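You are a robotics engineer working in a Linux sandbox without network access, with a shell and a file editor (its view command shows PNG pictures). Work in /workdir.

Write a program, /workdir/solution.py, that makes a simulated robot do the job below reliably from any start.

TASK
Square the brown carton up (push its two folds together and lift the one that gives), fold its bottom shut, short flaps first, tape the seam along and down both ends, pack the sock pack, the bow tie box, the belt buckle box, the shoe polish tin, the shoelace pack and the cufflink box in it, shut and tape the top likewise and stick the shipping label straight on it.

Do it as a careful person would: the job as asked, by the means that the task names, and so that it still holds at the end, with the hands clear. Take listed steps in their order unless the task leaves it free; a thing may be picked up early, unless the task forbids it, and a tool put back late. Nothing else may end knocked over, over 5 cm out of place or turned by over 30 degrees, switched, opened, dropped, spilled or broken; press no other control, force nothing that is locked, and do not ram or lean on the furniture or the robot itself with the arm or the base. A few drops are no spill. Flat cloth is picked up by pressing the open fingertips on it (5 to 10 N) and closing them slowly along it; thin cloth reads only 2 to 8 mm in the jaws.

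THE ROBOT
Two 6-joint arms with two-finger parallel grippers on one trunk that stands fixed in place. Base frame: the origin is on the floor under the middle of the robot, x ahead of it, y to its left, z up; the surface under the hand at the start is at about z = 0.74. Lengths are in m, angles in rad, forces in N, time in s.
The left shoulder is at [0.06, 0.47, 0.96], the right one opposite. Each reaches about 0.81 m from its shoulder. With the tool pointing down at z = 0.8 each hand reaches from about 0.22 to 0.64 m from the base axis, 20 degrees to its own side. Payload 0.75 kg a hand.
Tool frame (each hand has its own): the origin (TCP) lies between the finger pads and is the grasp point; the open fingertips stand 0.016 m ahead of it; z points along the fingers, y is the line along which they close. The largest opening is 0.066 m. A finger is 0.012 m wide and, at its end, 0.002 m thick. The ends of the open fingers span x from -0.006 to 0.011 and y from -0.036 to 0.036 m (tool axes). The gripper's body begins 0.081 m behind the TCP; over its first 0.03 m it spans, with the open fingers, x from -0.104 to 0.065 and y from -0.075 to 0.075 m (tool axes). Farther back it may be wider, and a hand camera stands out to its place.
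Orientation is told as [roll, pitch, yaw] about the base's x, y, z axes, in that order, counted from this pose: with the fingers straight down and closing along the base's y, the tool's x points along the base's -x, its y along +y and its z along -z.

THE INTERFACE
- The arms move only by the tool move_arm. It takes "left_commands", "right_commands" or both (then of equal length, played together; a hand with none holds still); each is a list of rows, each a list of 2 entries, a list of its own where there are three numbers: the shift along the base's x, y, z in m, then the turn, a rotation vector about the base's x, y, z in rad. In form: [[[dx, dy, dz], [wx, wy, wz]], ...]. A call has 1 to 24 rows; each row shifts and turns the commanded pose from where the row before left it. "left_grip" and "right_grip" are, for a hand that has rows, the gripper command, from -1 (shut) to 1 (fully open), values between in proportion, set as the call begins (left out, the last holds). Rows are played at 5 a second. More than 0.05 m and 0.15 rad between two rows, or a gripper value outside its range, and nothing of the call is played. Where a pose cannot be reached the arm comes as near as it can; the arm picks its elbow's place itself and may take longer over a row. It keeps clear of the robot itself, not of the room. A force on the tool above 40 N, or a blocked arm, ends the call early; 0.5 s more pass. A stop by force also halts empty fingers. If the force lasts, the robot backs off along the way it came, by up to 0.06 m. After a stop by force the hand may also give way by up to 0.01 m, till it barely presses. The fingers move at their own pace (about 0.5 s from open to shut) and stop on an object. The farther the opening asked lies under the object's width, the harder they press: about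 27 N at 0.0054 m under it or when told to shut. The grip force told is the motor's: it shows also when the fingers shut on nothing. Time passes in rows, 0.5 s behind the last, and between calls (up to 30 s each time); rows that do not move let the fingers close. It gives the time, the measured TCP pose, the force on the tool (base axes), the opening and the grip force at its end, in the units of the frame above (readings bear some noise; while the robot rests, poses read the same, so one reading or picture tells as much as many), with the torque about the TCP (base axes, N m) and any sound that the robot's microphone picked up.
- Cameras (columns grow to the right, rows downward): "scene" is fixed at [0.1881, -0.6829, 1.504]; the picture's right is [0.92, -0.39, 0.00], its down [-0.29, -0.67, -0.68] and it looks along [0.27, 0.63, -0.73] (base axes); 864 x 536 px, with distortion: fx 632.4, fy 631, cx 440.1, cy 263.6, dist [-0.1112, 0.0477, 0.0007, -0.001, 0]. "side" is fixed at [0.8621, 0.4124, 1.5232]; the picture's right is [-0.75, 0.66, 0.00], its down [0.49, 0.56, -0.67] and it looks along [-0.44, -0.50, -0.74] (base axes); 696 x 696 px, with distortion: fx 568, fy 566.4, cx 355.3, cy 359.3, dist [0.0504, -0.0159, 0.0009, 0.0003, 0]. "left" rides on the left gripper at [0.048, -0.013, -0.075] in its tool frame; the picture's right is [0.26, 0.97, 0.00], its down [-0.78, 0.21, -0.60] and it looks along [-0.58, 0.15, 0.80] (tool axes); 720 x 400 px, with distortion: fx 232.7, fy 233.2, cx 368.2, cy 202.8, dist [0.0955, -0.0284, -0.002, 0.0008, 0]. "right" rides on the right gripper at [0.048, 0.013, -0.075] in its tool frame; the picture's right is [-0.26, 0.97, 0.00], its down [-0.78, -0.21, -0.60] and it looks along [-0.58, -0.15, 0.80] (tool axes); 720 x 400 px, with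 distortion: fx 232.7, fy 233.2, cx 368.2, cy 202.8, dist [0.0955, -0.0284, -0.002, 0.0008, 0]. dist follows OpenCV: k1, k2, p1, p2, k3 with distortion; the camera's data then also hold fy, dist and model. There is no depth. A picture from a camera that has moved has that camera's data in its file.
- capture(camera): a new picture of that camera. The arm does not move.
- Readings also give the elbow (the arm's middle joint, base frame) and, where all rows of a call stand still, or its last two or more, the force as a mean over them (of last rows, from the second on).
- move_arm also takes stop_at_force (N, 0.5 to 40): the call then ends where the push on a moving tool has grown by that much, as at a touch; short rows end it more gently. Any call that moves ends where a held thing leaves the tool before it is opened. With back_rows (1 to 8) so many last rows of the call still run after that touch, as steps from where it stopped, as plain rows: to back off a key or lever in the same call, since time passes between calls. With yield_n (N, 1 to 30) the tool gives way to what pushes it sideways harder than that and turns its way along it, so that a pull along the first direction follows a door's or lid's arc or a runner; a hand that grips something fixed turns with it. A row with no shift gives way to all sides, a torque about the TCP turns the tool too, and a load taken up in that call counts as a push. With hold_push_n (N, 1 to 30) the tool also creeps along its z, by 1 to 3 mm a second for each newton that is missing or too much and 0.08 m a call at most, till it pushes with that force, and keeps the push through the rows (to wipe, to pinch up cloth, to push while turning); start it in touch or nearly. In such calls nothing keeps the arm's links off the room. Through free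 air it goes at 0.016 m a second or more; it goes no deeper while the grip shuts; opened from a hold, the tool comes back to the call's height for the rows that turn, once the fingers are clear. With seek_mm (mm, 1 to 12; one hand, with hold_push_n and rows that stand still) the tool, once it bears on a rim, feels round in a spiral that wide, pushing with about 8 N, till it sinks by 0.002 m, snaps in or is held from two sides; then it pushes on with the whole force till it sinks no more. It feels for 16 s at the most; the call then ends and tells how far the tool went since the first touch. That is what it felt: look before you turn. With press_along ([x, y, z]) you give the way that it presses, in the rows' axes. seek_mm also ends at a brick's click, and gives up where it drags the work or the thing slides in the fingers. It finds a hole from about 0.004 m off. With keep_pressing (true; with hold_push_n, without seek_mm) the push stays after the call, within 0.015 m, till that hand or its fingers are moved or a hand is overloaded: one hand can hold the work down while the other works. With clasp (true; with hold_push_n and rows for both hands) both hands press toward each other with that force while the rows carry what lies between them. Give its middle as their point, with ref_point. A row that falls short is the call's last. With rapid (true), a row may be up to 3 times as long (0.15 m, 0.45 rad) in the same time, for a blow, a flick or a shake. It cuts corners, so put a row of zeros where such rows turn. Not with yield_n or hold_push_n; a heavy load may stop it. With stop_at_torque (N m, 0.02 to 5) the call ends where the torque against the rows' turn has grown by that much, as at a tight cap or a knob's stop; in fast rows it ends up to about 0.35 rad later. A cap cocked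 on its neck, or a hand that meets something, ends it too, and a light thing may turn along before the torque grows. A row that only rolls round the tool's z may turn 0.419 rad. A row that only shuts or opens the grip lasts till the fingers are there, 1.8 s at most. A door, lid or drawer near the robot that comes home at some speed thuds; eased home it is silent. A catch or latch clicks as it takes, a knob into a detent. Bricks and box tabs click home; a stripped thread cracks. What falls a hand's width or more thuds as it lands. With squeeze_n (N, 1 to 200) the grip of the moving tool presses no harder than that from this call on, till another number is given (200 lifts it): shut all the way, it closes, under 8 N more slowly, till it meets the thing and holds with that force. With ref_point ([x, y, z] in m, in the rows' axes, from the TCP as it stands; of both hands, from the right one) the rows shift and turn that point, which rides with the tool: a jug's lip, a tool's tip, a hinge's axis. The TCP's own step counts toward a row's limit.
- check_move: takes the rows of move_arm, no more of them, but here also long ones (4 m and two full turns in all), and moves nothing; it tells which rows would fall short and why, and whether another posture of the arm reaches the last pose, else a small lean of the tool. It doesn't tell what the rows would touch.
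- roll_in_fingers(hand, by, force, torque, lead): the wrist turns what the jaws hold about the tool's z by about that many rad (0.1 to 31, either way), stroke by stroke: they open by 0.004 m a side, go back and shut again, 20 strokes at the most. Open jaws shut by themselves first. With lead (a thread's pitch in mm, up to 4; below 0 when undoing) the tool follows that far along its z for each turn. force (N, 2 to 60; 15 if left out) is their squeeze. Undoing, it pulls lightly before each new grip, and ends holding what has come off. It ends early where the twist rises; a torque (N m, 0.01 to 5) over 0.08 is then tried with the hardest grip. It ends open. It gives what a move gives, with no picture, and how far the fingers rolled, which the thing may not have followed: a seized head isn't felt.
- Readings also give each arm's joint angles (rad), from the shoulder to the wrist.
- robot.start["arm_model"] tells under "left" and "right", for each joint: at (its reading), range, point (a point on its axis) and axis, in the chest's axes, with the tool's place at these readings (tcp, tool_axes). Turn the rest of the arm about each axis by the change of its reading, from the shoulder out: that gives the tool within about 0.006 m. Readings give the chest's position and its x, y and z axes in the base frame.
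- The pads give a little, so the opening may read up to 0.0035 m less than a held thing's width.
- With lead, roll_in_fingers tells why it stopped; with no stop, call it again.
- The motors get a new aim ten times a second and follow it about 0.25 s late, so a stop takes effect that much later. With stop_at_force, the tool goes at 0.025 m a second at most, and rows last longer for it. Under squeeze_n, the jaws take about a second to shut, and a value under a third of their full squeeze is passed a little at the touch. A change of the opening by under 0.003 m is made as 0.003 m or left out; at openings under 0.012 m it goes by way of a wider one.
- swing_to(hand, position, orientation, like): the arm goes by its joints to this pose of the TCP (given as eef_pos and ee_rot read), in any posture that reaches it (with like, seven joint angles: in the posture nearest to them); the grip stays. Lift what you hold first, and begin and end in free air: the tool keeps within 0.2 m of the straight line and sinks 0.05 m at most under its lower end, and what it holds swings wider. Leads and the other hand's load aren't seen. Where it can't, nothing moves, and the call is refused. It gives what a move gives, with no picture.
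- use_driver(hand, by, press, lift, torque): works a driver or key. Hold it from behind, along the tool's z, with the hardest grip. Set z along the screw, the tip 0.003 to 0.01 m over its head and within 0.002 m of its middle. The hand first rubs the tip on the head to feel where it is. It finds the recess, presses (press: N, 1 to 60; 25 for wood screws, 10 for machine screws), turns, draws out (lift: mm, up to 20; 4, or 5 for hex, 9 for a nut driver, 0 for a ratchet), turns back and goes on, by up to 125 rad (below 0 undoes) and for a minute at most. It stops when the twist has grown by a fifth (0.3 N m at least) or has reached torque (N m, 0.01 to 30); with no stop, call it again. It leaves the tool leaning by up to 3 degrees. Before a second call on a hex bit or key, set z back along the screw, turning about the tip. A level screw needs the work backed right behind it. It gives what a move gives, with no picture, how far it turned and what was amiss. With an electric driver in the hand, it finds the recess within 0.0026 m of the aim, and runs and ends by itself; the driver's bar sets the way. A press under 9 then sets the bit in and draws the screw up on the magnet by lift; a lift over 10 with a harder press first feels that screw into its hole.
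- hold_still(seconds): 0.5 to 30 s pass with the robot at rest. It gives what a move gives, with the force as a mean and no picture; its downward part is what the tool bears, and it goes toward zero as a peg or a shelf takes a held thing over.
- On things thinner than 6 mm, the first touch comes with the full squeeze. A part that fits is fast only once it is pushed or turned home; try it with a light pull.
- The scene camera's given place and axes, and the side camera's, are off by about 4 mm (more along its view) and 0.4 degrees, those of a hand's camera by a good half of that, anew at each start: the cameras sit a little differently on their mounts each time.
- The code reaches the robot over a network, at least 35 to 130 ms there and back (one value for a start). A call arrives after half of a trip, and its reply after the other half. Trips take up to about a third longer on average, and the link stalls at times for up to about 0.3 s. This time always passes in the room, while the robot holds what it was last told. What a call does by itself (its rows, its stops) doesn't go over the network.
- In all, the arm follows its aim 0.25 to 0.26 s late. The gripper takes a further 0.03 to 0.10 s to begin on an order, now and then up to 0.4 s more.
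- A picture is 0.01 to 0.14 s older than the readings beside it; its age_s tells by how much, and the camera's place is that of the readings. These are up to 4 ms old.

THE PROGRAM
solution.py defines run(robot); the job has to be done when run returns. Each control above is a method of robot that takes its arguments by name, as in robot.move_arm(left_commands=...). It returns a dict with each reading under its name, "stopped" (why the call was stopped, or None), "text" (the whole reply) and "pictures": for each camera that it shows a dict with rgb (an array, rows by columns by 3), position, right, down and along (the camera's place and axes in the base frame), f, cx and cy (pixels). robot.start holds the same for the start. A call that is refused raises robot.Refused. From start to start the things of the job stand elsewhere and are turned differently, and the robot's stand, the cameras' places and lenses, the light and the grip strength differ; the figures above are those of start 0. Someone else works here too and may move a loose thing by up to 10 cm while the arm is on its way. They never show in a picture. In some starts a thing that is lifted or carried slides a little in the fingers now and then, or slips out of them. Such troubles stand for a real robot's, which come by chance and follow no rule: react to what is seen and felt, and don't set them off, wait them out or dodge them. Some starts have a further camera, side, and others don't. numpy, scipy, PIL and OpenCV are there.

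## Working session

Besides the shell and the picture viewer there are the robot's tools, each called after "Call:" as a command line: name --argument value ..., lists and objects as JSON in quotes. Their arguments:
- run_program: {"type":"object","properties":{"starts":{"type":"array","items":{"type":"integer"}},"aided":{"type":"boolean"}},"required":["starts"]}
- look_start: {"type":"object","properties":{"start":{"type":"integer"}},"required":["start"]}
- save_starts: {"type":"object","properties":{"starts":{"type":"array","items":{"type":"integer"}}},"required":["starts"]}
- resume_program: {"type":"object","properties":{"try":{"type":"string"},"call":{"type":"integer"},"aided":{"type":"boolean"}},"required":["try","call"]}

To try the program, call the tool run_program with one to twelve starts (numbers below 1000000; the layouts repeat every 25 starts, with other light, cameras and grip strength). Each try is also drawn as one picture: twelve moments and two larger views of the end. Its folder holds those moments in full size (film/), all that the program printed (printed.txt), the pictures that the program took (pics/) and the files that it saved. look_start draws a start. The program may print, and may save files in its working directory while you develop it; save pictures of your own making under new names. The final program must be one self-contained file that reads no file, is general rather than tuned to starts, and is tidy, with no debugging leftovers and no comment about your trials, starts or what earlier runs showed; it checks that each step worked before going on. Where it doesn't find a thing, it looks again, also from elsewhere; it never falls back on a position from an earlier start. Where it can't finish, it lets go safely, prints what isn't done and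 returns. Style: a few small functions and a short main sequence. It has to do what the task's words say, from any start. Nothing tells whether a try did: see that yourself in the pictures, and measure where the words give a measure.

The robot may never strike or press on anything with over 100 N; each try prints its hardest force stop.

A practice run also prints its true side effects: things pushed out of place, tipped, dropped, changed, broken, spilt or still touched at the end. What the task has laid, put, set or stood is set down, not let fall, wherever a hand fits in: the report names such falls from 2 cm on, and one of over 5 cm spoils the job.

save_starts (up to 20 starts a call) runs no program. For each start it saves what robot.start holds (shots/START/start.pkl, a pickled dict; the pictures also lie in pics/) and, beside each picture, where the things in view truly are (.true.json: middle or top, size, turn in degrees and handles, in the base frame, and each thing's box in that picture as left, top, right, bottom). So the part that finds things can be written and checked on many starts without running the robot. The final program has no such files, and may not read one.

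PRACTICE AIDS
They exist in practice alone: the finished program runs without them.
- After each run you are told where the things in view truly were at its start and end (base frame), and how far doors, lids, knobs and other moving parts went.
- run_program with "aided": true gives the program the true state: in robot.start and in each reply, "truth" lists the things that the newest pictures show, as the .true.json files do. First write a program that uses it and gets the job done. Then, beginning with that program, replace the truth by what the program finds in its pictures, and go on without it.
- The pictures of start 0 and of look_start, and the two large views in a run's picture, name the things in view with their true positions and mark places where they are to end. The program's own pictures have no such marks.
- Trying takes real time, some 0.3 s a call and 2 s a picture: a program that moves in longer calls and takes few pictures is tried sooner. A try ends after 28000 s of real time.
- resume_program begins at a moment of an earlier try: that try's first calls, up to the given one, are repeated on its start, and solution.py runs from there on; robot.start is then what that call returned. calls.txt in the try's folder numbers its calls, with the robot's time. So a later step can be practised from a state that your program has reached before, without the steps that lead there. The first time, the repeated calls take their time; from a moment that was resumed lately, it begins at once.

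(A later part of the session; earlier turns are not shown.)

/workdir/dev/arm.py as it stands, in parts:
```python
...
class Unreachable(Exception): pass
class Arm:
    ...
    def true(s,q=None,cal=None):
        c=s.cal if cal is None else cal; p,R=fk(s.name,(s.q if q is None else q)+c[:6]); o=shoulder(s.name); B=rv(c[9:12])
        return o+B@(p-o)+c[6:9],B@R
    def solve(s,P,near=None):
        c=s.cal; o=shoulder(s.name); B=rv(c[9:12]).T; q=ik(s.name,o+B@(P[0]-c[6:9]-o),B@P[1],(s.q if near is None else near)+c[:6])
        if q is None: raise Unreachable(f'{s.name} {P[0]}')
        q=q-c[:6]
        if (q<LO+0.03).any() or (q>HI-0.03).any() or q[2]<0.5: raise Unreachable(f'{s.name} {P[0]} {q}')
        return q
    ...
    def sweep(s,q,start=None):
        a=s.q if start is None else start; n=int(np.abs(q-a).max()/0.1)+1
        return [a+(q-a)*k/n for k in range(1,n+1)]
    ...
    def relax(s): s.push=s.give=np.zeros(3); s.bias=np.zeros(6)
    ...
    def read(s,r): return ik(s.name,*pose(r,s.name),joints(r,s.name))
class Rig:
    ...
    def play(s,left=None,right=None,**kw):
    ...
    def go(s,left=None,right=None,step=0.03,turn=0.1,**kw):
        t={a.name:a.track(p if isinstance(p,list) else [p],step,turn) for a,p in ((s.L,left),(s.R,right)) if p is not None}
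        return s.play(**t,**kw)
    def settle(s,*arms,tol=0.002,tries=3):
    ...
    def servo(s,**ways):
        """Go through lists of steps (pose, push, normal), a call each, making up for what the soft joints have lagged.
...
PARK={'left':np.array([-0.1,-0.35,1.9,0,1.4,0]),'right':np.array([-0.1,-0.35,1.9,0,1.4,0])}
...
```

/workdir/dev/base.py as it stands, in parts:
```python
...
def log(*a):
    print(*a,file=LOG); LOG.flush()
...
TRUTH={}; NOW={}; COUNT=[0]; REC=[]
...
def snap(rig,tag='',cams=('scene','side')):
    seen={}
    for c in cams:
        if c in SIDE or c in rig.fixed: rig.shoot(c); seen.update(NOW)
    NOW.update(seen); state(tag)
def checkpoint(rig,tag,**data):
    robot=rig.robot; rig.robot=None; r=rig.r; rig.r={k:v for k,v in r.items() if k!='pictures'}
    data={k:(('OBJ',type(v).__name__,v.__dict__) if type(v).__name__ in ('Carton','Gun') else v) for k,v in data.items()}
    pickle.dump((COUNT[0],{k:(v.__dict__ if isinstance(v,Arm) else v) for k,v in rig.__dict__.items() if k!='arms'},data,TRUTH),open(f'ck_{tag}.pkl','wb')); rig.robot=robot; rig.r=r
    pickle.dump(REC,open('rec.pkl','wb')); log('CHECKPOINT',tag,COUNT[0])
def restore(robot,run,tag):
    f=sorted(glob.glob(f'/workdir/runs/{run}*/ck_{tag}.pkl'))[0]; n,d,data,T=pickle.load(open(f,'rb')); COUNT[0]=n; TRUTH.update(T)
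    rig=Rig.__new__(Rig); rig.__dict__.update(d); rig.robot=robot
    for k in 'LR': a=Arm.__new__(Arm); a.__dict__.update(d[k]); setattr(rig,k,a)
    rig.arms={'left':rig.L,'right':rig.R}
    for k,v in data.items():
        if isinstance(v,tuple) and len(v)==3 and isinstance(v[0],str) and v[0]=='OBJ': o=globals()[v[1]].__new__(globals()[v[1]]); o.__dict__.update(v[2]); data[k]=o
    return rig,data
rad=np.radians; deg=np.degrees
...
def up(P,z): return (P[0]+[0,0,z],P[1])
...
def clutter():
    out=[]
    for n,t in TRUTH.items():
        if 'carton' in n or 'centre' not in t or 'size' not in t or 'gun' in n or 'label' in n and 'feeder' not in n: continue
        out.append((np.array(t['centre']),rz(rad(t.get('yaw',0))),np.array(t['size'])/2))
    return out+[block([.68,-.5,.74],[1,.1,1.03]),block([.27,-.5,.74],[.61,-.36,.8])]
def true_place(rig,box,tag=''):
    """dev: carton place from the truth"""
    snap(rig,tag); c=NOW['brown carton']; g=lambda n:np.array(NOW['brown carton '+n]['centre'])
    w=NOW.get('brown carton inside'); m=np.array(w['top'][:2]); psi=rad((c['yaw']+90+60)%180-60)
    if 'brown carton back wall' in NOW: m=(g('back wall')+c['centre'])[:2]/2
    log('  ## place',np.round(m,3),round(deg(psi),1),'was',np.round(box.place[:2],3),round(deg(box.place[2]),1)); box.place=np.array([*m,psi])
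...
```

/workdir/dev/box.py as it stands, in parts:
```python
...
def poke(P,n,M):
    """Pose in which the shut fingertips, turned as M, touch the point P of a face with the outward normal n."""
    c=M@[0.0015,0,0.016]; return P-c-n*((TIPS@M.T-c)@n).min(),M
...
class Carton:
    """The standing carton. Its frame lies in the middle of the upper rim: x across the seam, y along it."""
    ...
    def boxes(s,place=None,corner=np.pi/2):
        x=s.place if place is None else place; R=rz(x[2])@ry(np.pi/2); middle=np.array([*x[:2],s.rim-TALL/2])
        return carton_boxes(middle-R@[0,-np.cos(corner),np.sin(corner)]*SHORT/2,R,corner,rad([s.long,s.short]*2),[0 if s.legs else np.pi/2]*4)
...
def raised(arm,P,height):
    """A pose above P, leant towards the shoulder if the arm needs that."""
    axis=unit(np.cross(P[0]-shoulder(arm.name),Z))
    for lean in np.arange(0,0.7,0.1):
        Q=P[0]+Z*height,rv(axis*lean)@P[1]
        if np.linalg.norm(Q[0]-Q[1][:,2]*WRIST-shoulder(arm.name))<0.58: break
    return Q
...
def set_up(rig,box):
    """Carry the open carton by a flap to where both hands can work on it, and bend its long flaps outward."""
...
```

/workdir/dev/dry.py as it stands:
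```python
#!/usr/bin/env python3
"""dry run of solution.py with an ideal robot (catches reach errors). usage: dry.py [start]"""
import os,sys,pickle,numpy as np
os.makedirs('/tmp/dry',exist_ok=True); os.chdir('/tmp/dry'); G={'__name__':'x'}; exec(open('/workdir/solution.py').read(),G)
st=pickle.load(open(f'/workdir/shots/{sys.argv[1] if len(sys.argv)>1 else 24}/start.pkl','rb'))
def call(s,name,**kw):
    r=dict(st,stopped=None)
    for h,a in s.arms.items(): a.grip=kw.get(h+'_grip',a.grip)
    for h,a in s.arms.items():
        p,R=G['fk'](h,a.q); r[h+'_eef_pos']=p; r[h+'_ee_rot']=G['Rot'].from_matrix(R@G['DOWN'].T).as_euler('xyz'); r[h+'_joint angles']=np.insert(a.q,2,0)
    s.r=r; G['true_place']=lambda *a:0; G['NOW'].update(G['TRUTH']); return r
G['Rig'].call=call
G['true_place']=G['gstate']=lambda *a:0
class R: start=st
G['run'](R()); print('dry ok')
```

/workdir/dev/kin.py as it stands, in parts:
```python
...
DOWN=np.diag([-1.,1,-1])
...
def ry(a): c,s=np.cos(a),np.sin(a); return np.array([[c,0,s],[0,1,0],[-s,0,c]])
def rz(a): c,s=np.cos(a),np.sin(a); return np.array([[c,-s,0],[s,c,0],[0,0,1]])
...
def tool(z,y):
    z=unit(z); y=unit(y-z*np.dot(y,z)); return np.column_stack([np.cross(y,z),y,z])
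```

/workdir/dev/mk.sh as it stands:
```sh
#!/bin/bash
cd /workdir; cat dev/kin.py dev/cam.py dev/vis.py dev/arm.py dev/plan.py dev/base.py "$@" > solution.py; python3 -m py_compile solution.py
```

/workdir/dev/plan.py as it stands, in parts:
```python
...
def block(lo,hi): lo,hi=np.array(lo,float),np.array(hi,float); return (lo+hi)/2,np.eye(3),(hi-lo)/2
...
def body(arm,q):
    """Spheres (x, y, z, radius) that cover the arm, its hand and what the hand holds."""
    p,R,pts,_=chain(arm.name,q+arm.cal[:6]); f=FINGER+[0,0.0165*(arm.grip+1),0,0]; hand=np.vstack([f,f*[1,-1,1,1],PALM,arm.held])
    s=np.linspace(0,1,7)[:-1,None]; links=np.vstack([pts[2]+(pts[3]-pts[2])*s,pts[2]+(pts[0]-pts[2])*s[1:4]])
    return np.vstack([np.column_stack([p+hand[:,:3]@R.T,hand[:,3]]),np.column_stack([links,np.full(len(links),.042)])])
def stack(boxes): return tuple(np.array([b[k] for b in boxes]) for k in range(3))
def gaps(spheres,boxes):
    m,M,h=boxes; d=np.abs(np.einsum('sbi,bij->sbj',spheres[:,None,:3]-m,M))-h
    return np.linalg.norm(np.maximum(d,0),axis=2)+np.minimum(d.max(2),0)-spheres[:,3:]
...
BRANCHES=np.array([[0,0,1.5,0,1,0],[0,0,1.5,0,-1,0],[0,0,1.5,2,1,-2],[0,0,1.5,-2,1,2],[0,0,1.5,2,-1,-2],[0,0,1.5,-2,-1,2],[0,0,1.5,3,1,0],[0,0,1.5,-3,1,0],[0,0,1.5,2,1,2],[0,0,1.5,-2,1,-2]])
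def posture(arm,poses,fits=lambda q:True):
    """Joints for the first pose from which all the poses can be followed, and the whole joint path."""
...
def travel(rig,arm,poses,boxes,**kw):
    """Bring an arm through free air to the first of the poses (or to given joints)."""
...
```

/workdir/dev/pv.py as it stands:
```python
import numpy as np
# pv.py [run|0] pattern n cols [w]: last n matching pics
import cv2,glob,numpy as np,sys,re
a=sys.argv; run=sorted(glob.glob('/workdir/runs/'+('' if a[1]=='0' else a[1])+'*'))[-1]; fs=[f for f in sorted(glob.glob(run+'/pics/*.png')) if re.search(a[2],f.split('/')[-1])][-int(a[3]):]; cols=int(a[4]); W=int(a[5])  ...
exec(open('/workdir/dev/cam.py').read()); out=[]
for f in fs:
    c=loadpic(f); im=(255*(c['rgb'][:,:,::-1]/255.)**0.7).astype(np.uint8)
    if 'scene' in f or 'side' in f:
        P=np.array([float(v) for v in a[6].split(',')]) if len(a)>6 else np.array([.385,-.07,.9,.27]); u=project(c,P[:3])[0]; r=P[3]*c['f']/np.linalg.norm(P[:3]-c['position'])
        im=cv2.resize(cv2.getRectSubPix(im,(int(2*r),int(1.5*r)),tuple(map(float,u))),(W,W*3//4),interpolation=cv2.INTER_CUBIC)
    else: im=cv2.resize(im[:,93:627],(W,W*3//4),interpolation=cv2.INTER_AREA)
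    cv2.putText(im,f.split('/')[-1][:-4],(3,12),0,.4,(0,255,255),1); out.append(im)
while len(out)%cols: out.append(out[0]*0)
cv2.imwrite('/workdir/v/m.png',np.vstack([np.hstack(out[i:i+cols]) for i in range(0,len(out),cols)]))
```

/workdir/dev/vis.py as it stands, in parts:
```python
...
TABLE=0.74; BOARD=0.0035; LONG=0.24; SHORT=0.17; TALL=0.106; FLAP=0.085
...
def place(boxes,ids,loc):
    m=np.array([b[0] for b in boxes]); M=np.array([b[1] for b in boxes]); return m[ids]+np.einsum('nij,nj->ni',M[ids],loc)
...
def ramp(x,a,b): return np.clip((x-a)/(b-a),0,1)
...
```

View /workdir/v/m.png

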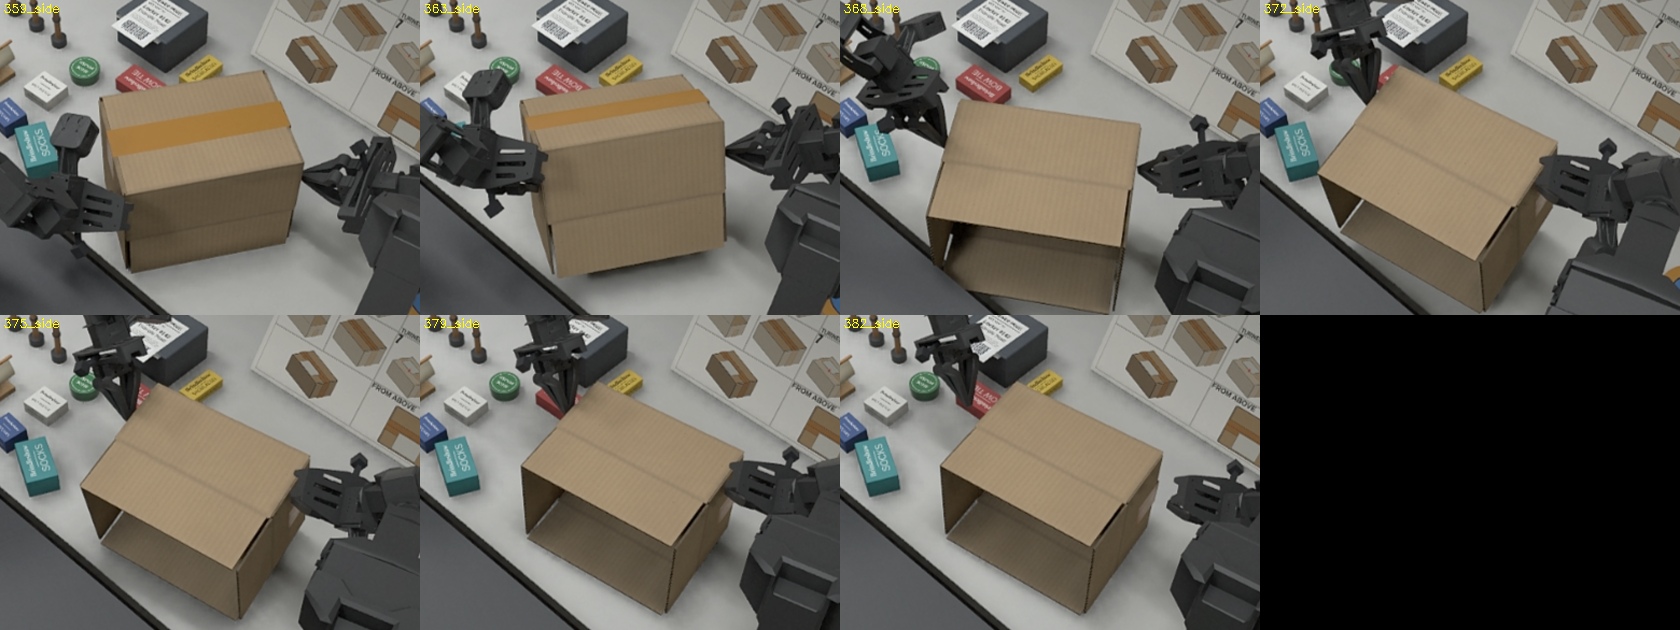

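```bash
cd /workdir
cat >> dev/flip.py <<'E'
STOOD=np.array([0.385,-0.11,rad(15)])
def stand_up(rig,lying,legs,obstacles):
    """Pinch the upper flap of the lying carton, whose walls' middle and heading are given, and swing it upright."""
    R=rig.R; foot=TALL/2+(FLAP if legs else BOARD); half=SHORT/2+BOARD
    def pinch(part,back=0):
        a=part*np.pi/2; x,y,heading=lying+(STOOD-lying)*part; K=rz(heading)@ry(a); F=K@ry(rad(20)*np.sin(a)**2*min(1,9*(1-part)))
        middle=[x,y,TABLE+half*np.cos(a)+foot*np.sin(a)+0.012*min(10*part,10*(1-part),1)]; M=F@tool(rz(rad(25))@X,-Z)
        return middle+K@[-TALL/2,0,half-BOARD/2]+F@[-0.05,-0.01,0]-M[:,2]*back,M
    way=[pinch(k/18) for k in range(19)]; hull=np.array([*lying[:2],TABLE+half]),rz(lying[2]),np.array([TALL/2+FLAP,LONG/2+BOARD,half])
    travel(rig,R,[pinch(0,0.08)]+way,obstacles+[hull],right_grip=0); rig.go(right=way[0],step=0.015); rig.settle(R)
    rig.play(right=[R.q]*4,right_grip=-1); rig.go(right=way[1:],step=0.015); rig.settle(R,tol=0.003)
    rig.play(right=[R.q]*4,right_grip=0); rig.go(right=raised(R,pinch(1,0.055),0))
    return Carton(STOOD,legs)
E
cat > dev/goods.py <<'E'
LEAN=rad(24); FLOOR=TABLE+0.011
class Good:
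    """One of the things to pack; place holds x, y and the heading of its length."""
    def __init__(s,name,paint,size,row,tilt): s.name=name; s.paint=paint; s.size=np.array(size); s.row=row; s.tilt=rad(tilt); s.place=None
    def box(s): return np.array([*s.place[:2],TABLE+s.size[2]/2]),rz(s.place[2]),s.size/2
    def spins(s): return np.arange(0,6.28,np.pi/6 if 'tin' in s.name else np.pi/2 if s.size[0]<0.055 else np.pi)
def shopping_list():
    return [Good('bow tie box',(0,10,0.3,0.8),[0.085,0.048,0.026],-1,15),Good('sock pack',(186,10,0.25,0.8),[0.085,0.05,0.038],1,14),Good('shoelace pack',(46,6,0.45,0.9),[0.075,0.034,0.02],-1,11),
            Good('belt buckle box',None,[0.056,0.05,0.024],1,8),Good('cufflink box',(224,7,0.28,0.8),[0.05,0.044,0.03],-1,6),Good('shoe polish tin',(135,20,0.18,0.8),[0.053,0.053,0.022],1,5)]
def grasp(foot,K,height,lean):
    """Hand pose that holds a thing of that height by its upper half; foot is the middle of its underside, K its axes."""
    M=K@ry(-lean)@DOWN; return foot+K@Z*(height-0.007)-M@[0.001,0,0.009],M
def back_off(P,far): return P[0]-P[1][:,2]*far,P[1]
def opening(width): return float(min(1,2*width/0.066-1))
def clearance(arm,q,boxes): return gaps(body(arm,q),stack(boxes)).min() if boxes else 1
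def take(rig,arm,good,obstacles,leans=(LEAN,)):
    """Pick a thing up from the table with the grasp that has most room."""
    foot=np.array([*good.place[:2],TABLE]); found=[]; arm.grip=1
    for lean in leans:
        for spin in good.spins():
            P=grasp(foot,rz(good.place[2]+spin),good.size[2],lean); way=[raised(arm,P,0.07),up(P,0.03),P]
            try: q=posture(arm,way)
            except Unreachable: continue
            room=min(clearance(arm,j,obstacles) for j in q); found.append((min(room,0.012)+0.005*min(q[:,2].min(),1)+0.005*min(abs(q[:,4]).min(),0.6)-0.001*abs(q[-1,5]),room,way,q[0],lean,spin))
    if not found or max(found,key=lambda f:f[0])[1]<-0.002: raise Unreachable(good.name)
    _,room,way,q,lean,spin=max(found,key=lambda f:f[0]); log('## take',good.name,round(room,3),round(deg(spin)))
    travel(rig,arm,q,obstacles+[good.box()],**{arm.name+'_grip':1}); rig.servo(**{arm.name:[(P,0*Z) for P in way[1:]]}); rig.settle(arm)
    rig.play(**{arm.name:[arm.q]*4,arm.name+'_grip':-1}); width=rig.r[arm.name+'_width']; arm.relax()
    arm.held=np.array([[*ry(lean)@[x*(good.size[0]/2-0.015),0,good.size[2]/2-0.007]+[0,0,0.009],0.026] for x in (-1,0,1)]); rig.go(**{arm.name:way[0]},step=0.015)
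    return width
def stow(rig,box,good,level,width,obstacles):
    """Set the held thing on its stack in the middle of the carton, clear of the short flaps' sweep."""
    L=rig.L; K=rz(box.place[2]); tilt=K@ry(-good.row*good.tilt)@rz(-np.pi/2)
    edge=np.array([*box.place[:2],level])+K@X*good.row*(0.036-good.size[1]/2); P=grasp(edge+tilt@Y*good.row*good.size[1]/2,tilt,good.size[2],LEAN)
    top=box.rim+FLAP+0.02-level; way=[raised(L,P,h) for h in (top,top/2)]+[up(P,0.025),up(P,0.002)]
    travel(rig,L,way,box.boxes()+obstacles); rig.servo(left=[(W,0*Z) for W in way[1:]]); snap(rig,good.name,['left','side'])
    rig.play(left=[L.q]*4,left_grip=opening(width+0.014)); L.held=Arm.held; L.relax(); rig.go(left=way[2::-1],step=0.02)
def true_goods(goods):
    for g in goods:
        t=TRUTH[g.name]; g.place=np.array([*t['centre'][:2],rad(t['yaw'])+(np.pi/2)*(t['size'][1]>t['size'][0]+0.001)])
def pack(rig,box,goods,obstacles):
    level={-1:FLOOR,1:FLOOR}
    for k,good in enumerate(goods):
        rest=obstacles+[g.box() for g in goods[k+1:]]; width=take(rig,rig.L,good,rest+box.boxes()); stow(rig,box,good,level[good.row],width,rest); level[good.row]+=good.size[2]
        snap(rig,'in',['left','side']); log('## lies',[(n[:4],np.round((np.array(t['centre'])-[*box.place[:2],TABLE])@rz(box.place[2])*1000),t['yaw'],t['tilt']) for n,t in NOW.items() if n in [g.name for g in goods[:k+1]]])
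E
cat > dev/f4.py <<'E'
def run(robot):
    rig,d=restore(robot,'060','lying'); L,R=rig.L,rig.R; goods=shopping_list(); true_goods(goods)
    for g in goods: del TRUTH[g.name]
    fixed=clutter(); obs=fixed+[g.box() for g in goods]
    travel(rig,L,PARK['left'],obs+[block([.28,-.21,.74],[.5,.05,.92])]); box=stand_up(rig,np.array([.432,-.079,rad(9)]),False,obs); true_place(rig,box,'stood')
    set_up(rig,box); travel(rig,R,PARK['right'],box.boxes()); true_place(rig,box,'spread'); checkpoint(rig,'spread',box=box)
    pack(rig,box,goods,fixed); travel(rig,L,PARK['left'],box.boxes()); true_place(rig,box,'packed'); checkpoint(rig,'packed',box=box)
E
sed -i 's/^cd \/workdir; cat dev\/kin.py dev\/cam.py dev\/vis.py dev\/arm.py dev\/plan.py dev\/base.py/cd \/workdir; cat dev\/kin.py dev\/cam.py dev\/vis.py dev\/arm.py dev\/plan.py dev\/base.py dev\/box.py dev\/gun.py dev\/flip.py dev\/goods.py/' dev/mk.sh; dev/mk.sh dev/f4.py && python3 dev/dry.py 2>&1 | tail -8; grep '## take' /tmp/dry/log.txt
```

```text
Traceback (most recent call last):
  File "/workdir/dev/dry.py", line 15, in <module>
    G['run'](R()); print('dry ok')
    ~~~~~~~~^^^^^
  File "<string>", line 670, in run
  File "<string>", line 662, in pack
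  File "<string>", line 643, in take
x.Unreachable: bow tie box
```

```bash
cd /workdir; sed -i "s/except Unreachable: continue\n            room/XX/" dev/goods.py; python3 - <<'E'
s=open('/workdir/dev/goods.py').read()
s=s.replace("room=min(clearance(arm,j,obstacles) for j in q);","room=min(clearance(arm,j,obstacles) for j in q); G=gaps(body(arm,q[-1]),stack(obstacles)); k=np.unravel_index(G.argmin(),G.shape); log('# cand',good.name,round(deg(spin)),round(room,3),k[0],obstacles[k[1]][0],obstacles[k[1]][2]);")
open('/workdir/dev/goods.py','w').write(s)
E
dev/mk.sh dev/f4.py && python3 dev/dry.py 2>&1 | tail -1; grep '# ' /tmp/dry/log.txt | grep cand; python3 -c "
import json
for t in json.load(open('/workdir/shots/24/pics/000_side.true.json'))['things']: print(t['name'],t.get('centre'),t.get('size'),t.get('yaw'))"
```

```text
x.Unreachable: bow tie box
# cand bow tie box 180 -0.017 3 [0.616 0.225 0.777] [0.06   0.059  0.0375]
brown carton [0.43, -0.035, 0.742] [0.24, 0.106, 0.004] -90.0
sock pack [0.289, 0.184, 0.759] [0.085, 0.05, 0.038] 62.0
brown carton inside None [0.228, 0.158] -90.0
bow tie box [0.507, 0.162, 0.753] [0.085, 0.048, 0.026] 92.0
belt buckle box [0.39, 0.277, 0.752] [0.056, 0.05, 0.024] -87.0
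shoe polish tin [0.467, 0.264, 0.751] [0.053, 0.053, 0.022] 97.0
shoelace pack [0.601, 0.116, 0.75] [0.075, 0.034, 0.02] -1.0
cufflink box [0.305, 0.275, 0.755] [0.05, 0.044, 0.03] -95.0
shipping label [0.59, 0.225, 0.815] [0.076, 0.114, 0.0] -90.0
small sail [0.355, 0.381, 0.779] [0.041, 0.096, 0.043] -90.0
small sail [0.355, 0.436, 0.779] [0.041, 0.096, 0.043] -90.0
topmast [0.49, 0.355, 0.783] [0.028, 0.028, 0.087] -70.0
brown carton front bottom flap [0.334, -0.035, 0.742] None None
brown carton back bottom flap [0.334, -0.205, 0.752] None None
brown carton left bottom flap [0.338, 0.0, 0.749] None None
brown carton back wall [0.43, -0.205, 0.752] None None
```

```bash
cd /workdir; python3 - <<'E'
s=open('/workdir/dev/goods.py').read()
a=s.index("def clearance("); b=s.index("def stow(")
s=s[:a]+'''def room_for(arm,P,boxes):
    """How far the arm keeps from the boxes at a pose, less a little if it is nearly stretched."""
    for near in BRANCHES[[0,1,4]]:
        try: q=arm.solve(P,near)
        except Unreachable: continue
        return min(gaps(body(arm,q),boxes).min(),0.012)-0.01*ramp(q[2],0.9,0.5)-0.01*ramp(abs(q[4]),0.5,0.1)
    return -1
def grasps(arm,good,place,leans,boxes):
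    """The grasps of a thing at that place, the roomiest first."""
    found=[(grasp(np.array([*place[:2],TABLE])+rz(place[2])@X*off,rz(place[2]+spin),good.size[2],lean),lean,spin,off) for lean in leans for spin in good.spins() for off in (0,)]
    return sorted([(room_for(arm,f[0],boxes)-0.005*abs(f[1]-LEAN),*f) for f in found],key=lambda f:-f[0])
def take(rig,arm,good,obstacles,leans=(LEAN,)):
    """Pick a thing up from the table; returns its width in the jaws, or None if no grasp has room."""
    h=arm.name; arm.grip=opening(good.size[1]+0.016)
    for room,P,lean,spin,_ in grasps(arm,good,good.place,leans,stack(obstacles)):
        if room<-0.003: return None
        way=[raised(arm,P,0.07),up(P,0.03),P]
        try: q=posture(arm,way); break
        except Unreachable: pass
    else: return None
    log('## take',good.name,round(room,3),round(deg(spin)))
    travel(rig,arm,q[0],obstacles+[good.box()],**{h+'_grip':arm.grip}); rig.servo(**{h:[(P,0*Z) for P in way[1:]]}); rig.settle(arm)
    rig.play(**{h:[arm.q]*4,h+'_grip':-1}); width=rig.r[h+'_width']; arm.relax()
    arm.held=np.array([[*ry(lean)@[x*(good.size[0]/2-0.015),0,good.size[2]/2-0.007]+[0,0,0.009],0.026] for x in (-1,0,1)]); rig.go(**{h:way[0]},step=0.015)
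    return width
def slide(rig,arm,spots,obstacles,force=5):
    """Press a fingertip on something at the first of the spots and draw it along through the others."""
    arm.grip=-1; boxes=stack(obstacles); found=[]
    for lean in rad([20,30,40,50]):
        for heading in np.arange(0,6.28,np.pi/8):
            for roll in (1,-1):
                M=rz(heading)@ry(-lean)@DOWN@rz(roll*rad(80)); way=[poke(p,Z,M) for p in spots]
                found.append((min(room_for(arm,P,boxes) for P in way)-0.01*abs(lean-0.6),way))
    for room,way in sorted(found,key=lambda f:-f[0]):
        if room<-0.004: break
        try: q=posture(arm,[raised(arm,way[0],0.05)]+way+[raised(arm,way[-1],0.05)])
        except Unreachable: continue
        log('## slide',round(room,3),np.round(way[0][1][:,2],2),spots); h=arm.name; travel(rig,arm,q[0],obstacles,**{h+'_grip':-1}); rig.servo(**{h:[(up(way[0],0.02),0*Z),(up(way[0],0.006),0*Z)]})
        steps=[(p,a[1]) for a,b in zip(way,way[1:]) for p in np.linspace(a[0],b[0],2+int(np.linalg.norm(a[0]-b[0])/0.025))]
        rig.servo(**{h:[(P,-force*Z,Z) for P in steps[:1]+steps]}); arm.relax(); rig.go(**{h:[up(way[-1],0.01),raised(arm,way[-1],0.05)]},step=0.015)
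        return True
    return False
def free_up(rig,arm,good,obstacles,leans=(LEAN,)):
    """Slide a thing the shortest free way to where it can be grasped."""
    boxes=stack(obstacles); middle,K,half=good.box(); rim=np.array([[x,y,0] for x in (-1,0,1) for y in (-1,0,1)])*half@K.T; ways=[rz(a)@X for a in np.arange(0,6.28,np.pi/8)]
    for far in np.arange(0.015,0.2,0.015):
        ways=[w for w in ways if (middle+w*far)[0]>0.3 and gaps(np.column_stack([middle+w*far+rim,np.zeros(9)]),boxes).min()>0.004]; arm.grip=opening(good.size[1]+0.016)
        for room,w in sorted([(grasps(arm,good,good.place+w*far,leans,boxes)[0][0],w) for w in ways],key=lambda f:-f[0]):
            if room>0.007 and slide(rig,arm,[middle+Z*half[2],middle+Z*half[2]+w*far],obstacles): good.place=good.place+w*far; return
    raise Unreachable(good.name)
'''+s[b:]
s=s.replace("width=take(rig,rig.L,good,rest+box.boxes());","width=take(rig,rig.L,good,rest+box.boxes())\n        if width is None:\n            free_up(rig,rig.L,good,rest+box.boxes()); log('## meant',good.place); snap(rig,'slid',['left','side']); true_goods([good]); log('## is',good.place); width=take(rig,rig.L,good,rest+box.boxes())\n       ")
s=s.replace("        t=TRUTH[g.name];","        if 'dry' in os.getcwd() and g.place is not None: continue\n        t=TRUTH[g.name];")
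open('/workdir/dev/goods.py','w').write(s)
s=open('/workdir/dev/f4.py').read()
s=s.replace("fixed=clutter();","fixed=clutter()+[block([.531,.185,.812],[.65,.265,.818])];")
open('/workdir/dev/f4.py','w').write(s)
E
dev/mk.sh dev/f4.py && time python3 dev/dry.py 2>&1 | tail -4; grep -E '## (take|slide)' /tmp/dry/log.txt
```

```text
dry ok
## slide 0.011 [ 0.5   0.   -0.87] [array([0.507, 0.163, 0.766]), array([0.477, 0.163, 0.766])]
## take bow tie box 0.009 0
## take sock pack 0.012 0
## slide 0.011 [ 0.5   0.   -0.87] [array([0.603, 0.117, 0.76 ]), array([0.5818, 0.0958, 0.76  ])]
## take shoelace pack 0.008 0
## take belt buckle box -0.0 0
## take cufflink box 0.012 180
## take shoe polish tin 0.012 300
real	0m1.736s
user	0m1.815s
sys	0m0.056s
```

Call:
resume_program --try "060_start24" --call 330 --aided true

```text
start 24: the program crashed; ended at 737 s after 191 calls; force stops 0; side effects: none; picture: runs/061_start24/film.png
truly, at the start (base frame, m): brown carton middle [0.43, -0.035, 0.742], turned -90.0 degrees; sock pack middle [0.289, 0.184, 0.759], turned 62.0 degrees; brown carton inside top [0.383, -0.035, 0.828], turned -90.0 degrees; bow tie box middle [0.507, 0.162, 0.753], turned 92.0 degrees; belt buckle box middle [0.39, 0.277, 0.752], turned -87.0 degrees; shoe polish tin middle [0.467, 0.264, 0.751], turned 97.0 degrees; shoelace pack middle [0.601, 0.116, 0.75], turned -1.0 degrees; cufflink box middle [0.305, 0.275, 0.755], turned -95.0 degrees; shipping label middle [0.59, 0.225, 0.815], turned -90.0 degrees; small sail middle [0.355, 0.381, 0.779], turned -90.0 degrees; small sail middle [0.355, 0.436, 0.779], turned -90.0 degrees; topmast middle [0.49, 0.355, 0.783], turned -70.0 degrees; brown carton front bottom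 flap middle [0.334, -0.035, 0.742], turned to 0.0 degrees (shut 90.0, open 0.0); brown carton back bottom flap middle [0.334, -0.205, 0.752], turned to 0.0 degrees (shut 90.0, open 0.0); brown carton left bottom flap middle [0.338, 0.0, 0.749], turned to 0.0 degrees (shut 90.0, open 0.0); brown carton back wall middle [0.43, -0.205, 0.752], turned to 178.0 degrees (shut 90.0, open 0.0)
truly, at the end (base frame, m): brown carton middle [0.433, -0.001, 0.795], turned -35.0 degrees; sock pack middle [0.402, -0.041, 0.766], turned -35.0 degrees; bow tie box middle [0.362, -0.099, 0.76], turned -36.0 degrees; belt buckle box middle [0.405, -0.042, 0.797], turned -34.0 degrees; shoe polish tin middle [0.404, -0.043, 0.82], turned 26.0 degrees; shoelace pack middle [0.368, -0.102, 0.783], turned -35.0 degrees; cufflink box middle [0.364, -0.1, 0.808], turned 145.0 degrees; shipping label middle [0.59, 0.225, 0.815], turned -90.0 degrees; small sail middle [0.355, 0.491, 0.779], turned -90.0 degrees; small sail middle [0.355, 0.436, 0.779], turned -90.0 degrees; small sail middle [0.355, 0.381, 0.779], turned -90.0 degrees; sail stand middle [0.355, 0.435, 0.77], turned -90.0 degrees; topmast middle [0.49, 0.475, 0.783], turned -90.0 degrees; blue tape gun middle [0.441, -0.438, 0.769], turned 9.0 degrees; topmast middle [0.49, 0.415, 0.783], turned -80.0 degrees; model cannon middle [0.306, 0.632, 0.751], turned -115.0 degrees
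truly, parts that move: brown carton front bottom flap turns from 90 (shut) to 0 (open) degrees: 0 at the start, 0 to 90.6 on the way, 90.3 at the end; brown carton back bottom flap turns from 90 (shut) to 0 (open) degrees: 0 at the start, 0 to 90.7 on the way, 90.3 at the end; brown carton left bottom flap turns from 90 (shut) to 0 (open) degrees: 0 at the start, 0 to 97 on the way, 90 at the end; brown carton back wall turns from 90 (shut) to 0 (open) degrees: 178 at the start, 90 to 178 on the way, 90 at the end; brown carton left wall turns from 90 (shut) to 0 (open) degrees: 90 at the start, 90 to 90 on the way, 90 at the end; brown carton left top flap turns from 90 (shut) to 0 (open) degrees: 0 at the start, 0 to 0.8 on the way, 0.8 at the end; brown carton back top flap turns from 90 (shut) to 0 (open) degrees: 2.3 at the start, -37.9 to 2.3 on the way, -15.7 at the end; brown carton front top flap turns from 90 (shut) to 0 (open) degrees: -0.4 at the start, -38.7 to 0.4 on the way, -16.5 at the end
Traceback (most recent call last):
  File "solution.py", line 708, in run
    pack(rig,box,goods,fixed); travel(rig,L,PARK['left'],box.boxes()); true_place(rig,box,'packed'); checkpoint(rig,'packed',box=box)
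                                                                       ~~~~~~~~~~^^^^^^^^^^^^^^^^^^
  File "solution.py", line 436, in true_place
    w=NOW.get('brown carton inside'); m=np.array(w['top'][:2]); psi=rad((c['yaw']+90+60)%180-60)
                                                 ~^^^^^^^
TypeError: 'NoneType' object is not subscriptable
```

```bash
cd /workdir; dev/ls '##|!!|CHECK' | sed 's/| wall.*| top/top/; s/| gun.*//; s/array//g' | cut -c1-330; python3 dev/pv.py 0 'side' 18 6 300 .4,-.0,.83,.26
```

```text
 ## 346 stood ([0.469,-0.091,0.795],-75.0,90) top 0.4 0.8 0.9 0 
 ## place [0.386 -0.114] 15.0 was [0.385 -0.11] 15.0
 ## 366 bent ([0.435,0.0,0.795],-35.0,90) top -38.7 0.8 -37.9 0 
 ## 372 spread ([0.433,-0.001,0.795],-35.0,90) top -16.5 0.8 -15.8 0 
 ## place [0.384 -0.072] 55.0 was [0.385 -0.07] 55.0
CHECKPOINT spread 372
## slide 0.011 [0.5 0. -0.87] [([0.507,0.163,0.766]),([0.477,0.163,0.766])]
## meant [0.477 0.163 1.6057]
 ## 384 slid ([0.433,-0.001,0.795],-35.0,90) inside None top -16.5 0.8 . . 
## is [0.478 0.162 1.5882]
## take bow tie box 0.009 0
 ## 401 bow tie box ([0.433,-0.001,0.795],-35.0,90) top . . -15.8 . 
 ## 405 in ([0.433,-0.001,0.795],-35.0,90) top -16.5 0.8 -15.8 0 
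## lies [('bow ',([-34.,2.,22.]),-36.0,0)]
## take sock pack 0.012 0
 ## 421 sock pack ([0.433,-0.001,0.795],-35.0,90) top -16.5 . . . 
 ## 425 in ([0.433,-0.001,0.795],-35.0,90) inside None top -16.5 0.8 -15.8 0 
## lies [('sock',([36.,3.,27.]),-35.0,0)]
## slide 0.011 [0.5 0. -0.87] [([0.603,0.117,0.76]),([0.5818,0.0958,0.76])]
## meant [0.5818 0.0958 -0.0349]
 ## 437 slid ([0.433,-0.001,0.795],-35.0,90) inside None top -16.5 . . 0 
## is [0.578 0.093 -0.0524]
## take shoelace pack 0.01 0
 ## 453 shoelace pack ([0.433,-0.001,0.795],-35.0,90) inside None top . . -15.8 . 
 ## 457 in ([0.433,-0.001,0.795],-35.0,90) top -16.5 0.8 -15.8 0 
## lies [('sock',([36.,3.,27.]),-35.0,0),('bow ',([-34.,2.,21.]),-36.0,0),('shoe',([-34.,-5.,44.]),-35.0,0)]
## take belt buckle box -0.0 0
 ## 473 belt buckle box ([0.433,-0.001,0.795],-35.0,90) top -16.6 . . . 
 ## 477 in ([0.433,-0.001,0.795],-35.0,90) inside None top -16.5 0.8 -15.7 0 
## lies [('sock',([36.,3.,26.]),-35.0,0),('belt',([36.,-1.,57.]),-35.0,0),('shoe',([-33.,-4.,43.]),-35.0,0)]
## take cufflink box 0.012 180
 ## 494 cufflink box ([0.433,-0.001,0.795],-35.0,90) top . . -15.7 . 
 ## 498 in ([0.433,-0.001,0.795],-35.0,90) inside None top -16.5 0.8 -15.7 0 
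## lies [('sock',([36.,3.,26.]),-35.0,0),('belt',([36.,-1.,57.]),-35.0,0),('shoe',([-33.,-4.,43.]),-35.0,0),('cuff',([-35.,0.,68.]),145.0,0)]
## take shoe polish tin 0.012 300
 ## 514 shoe polish tin ([0.433,-0.001,0.795],-35.0,90) top -16.5 . . . 
 ## 518 in ([0.433,-0.001,0.795],-35.0,90) inside None top -16.5 0.8 -15.7 0 
## lies [('sock',([36.,3.,26.]),-35.0,0),('bow ',([-34.,2.,20.]),-36.0,0),('belt',([37.,-0.,57.]),-34.0,0),('shoe',([36.,0.,80.]),26.0,0),('shoe',([-33.,-4.,43.]),-35.0,0),('cuff',([-34.,0.,68.]),145.0,0)]
 ## 521 packed ([0.433,-0.001,0.795],-35.0,90) inside None | wall . . | bot . . . . 
 ~~~~~~~~~~^^^^^^^^^^^^^^^^^^
 File "solution.py", line 436, in true_place
 w=NOW.get('brown carton inside'); m=np.(w['top'][:2]); psi=rad((c['yaw']+90+60)%180-60)
 ~^^^^^^^
TypeError: 'NoneType' object is not subscriptable
```

View /workdir/v/m.png

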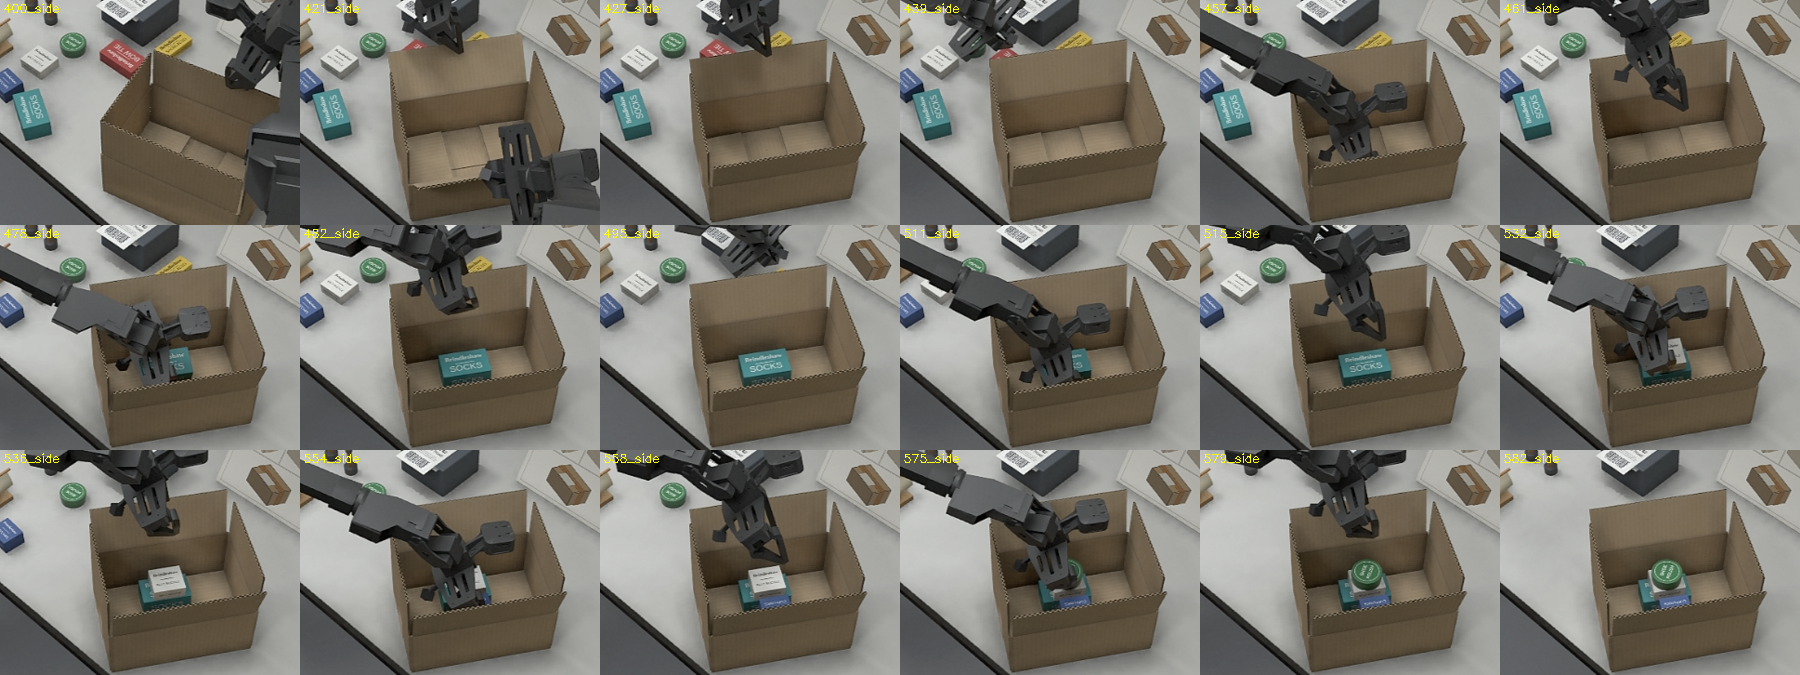

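```bash
cd /workdir; sed -i "s/    w=NOW.get('brown carton inside'); m=np.array(w\['top'\]\[:2\]); psi=rad((c\['yaw'\]+90+60)%180-60)/    psi=rad((c['yaw']+90+60)%180-60); m=np.array(c['centre'][:2]); v=(rz(psi)@[0.0868,0,0])[:2]; m=min((m+v,m-v),key=lambda p:np.linalg.norm(p-box.place[:2]))/; /if 'brown carton back wall' in NOW: m=/d" dev/base.py
python3 - <<'E'
import cv2,numpy as np,glob
a=cv2.imread('/workdir/runs/061_start24/pics/'+sorted(f.split('/')[-1] for f in glob.glob('/workdir/runs/061_start24/pics/*scene.png'))[-1])
fs=sorted(glob.glob('/workdir/runs/061_start24/pics/*left.png'))
print(fs[:4])
b=cv2.imread(fs[0]); c=cv2.imread(fs[5])
A=cv2.resize(a[30:240,210:460],None,fx=3.8,fy=3.8,interpolation=cv2.INTER_CUBIC)
A=np.pad(A,((0,800-A.shape[0]),(0,0),(0,0)))
cv2.imwrite('/workdir/v/m.png',np.hstack([A,np.vstack([b,c])]))
E
```

```text
['/workdir/runs/061_start24/pics/438_left.png', '/workdir/runs/061_start24/pics/456_left.png', '/workdir/runs/061_start24/pics/460_left.png', '/workdir/runs/061_start24/pics/477_left.png']
```

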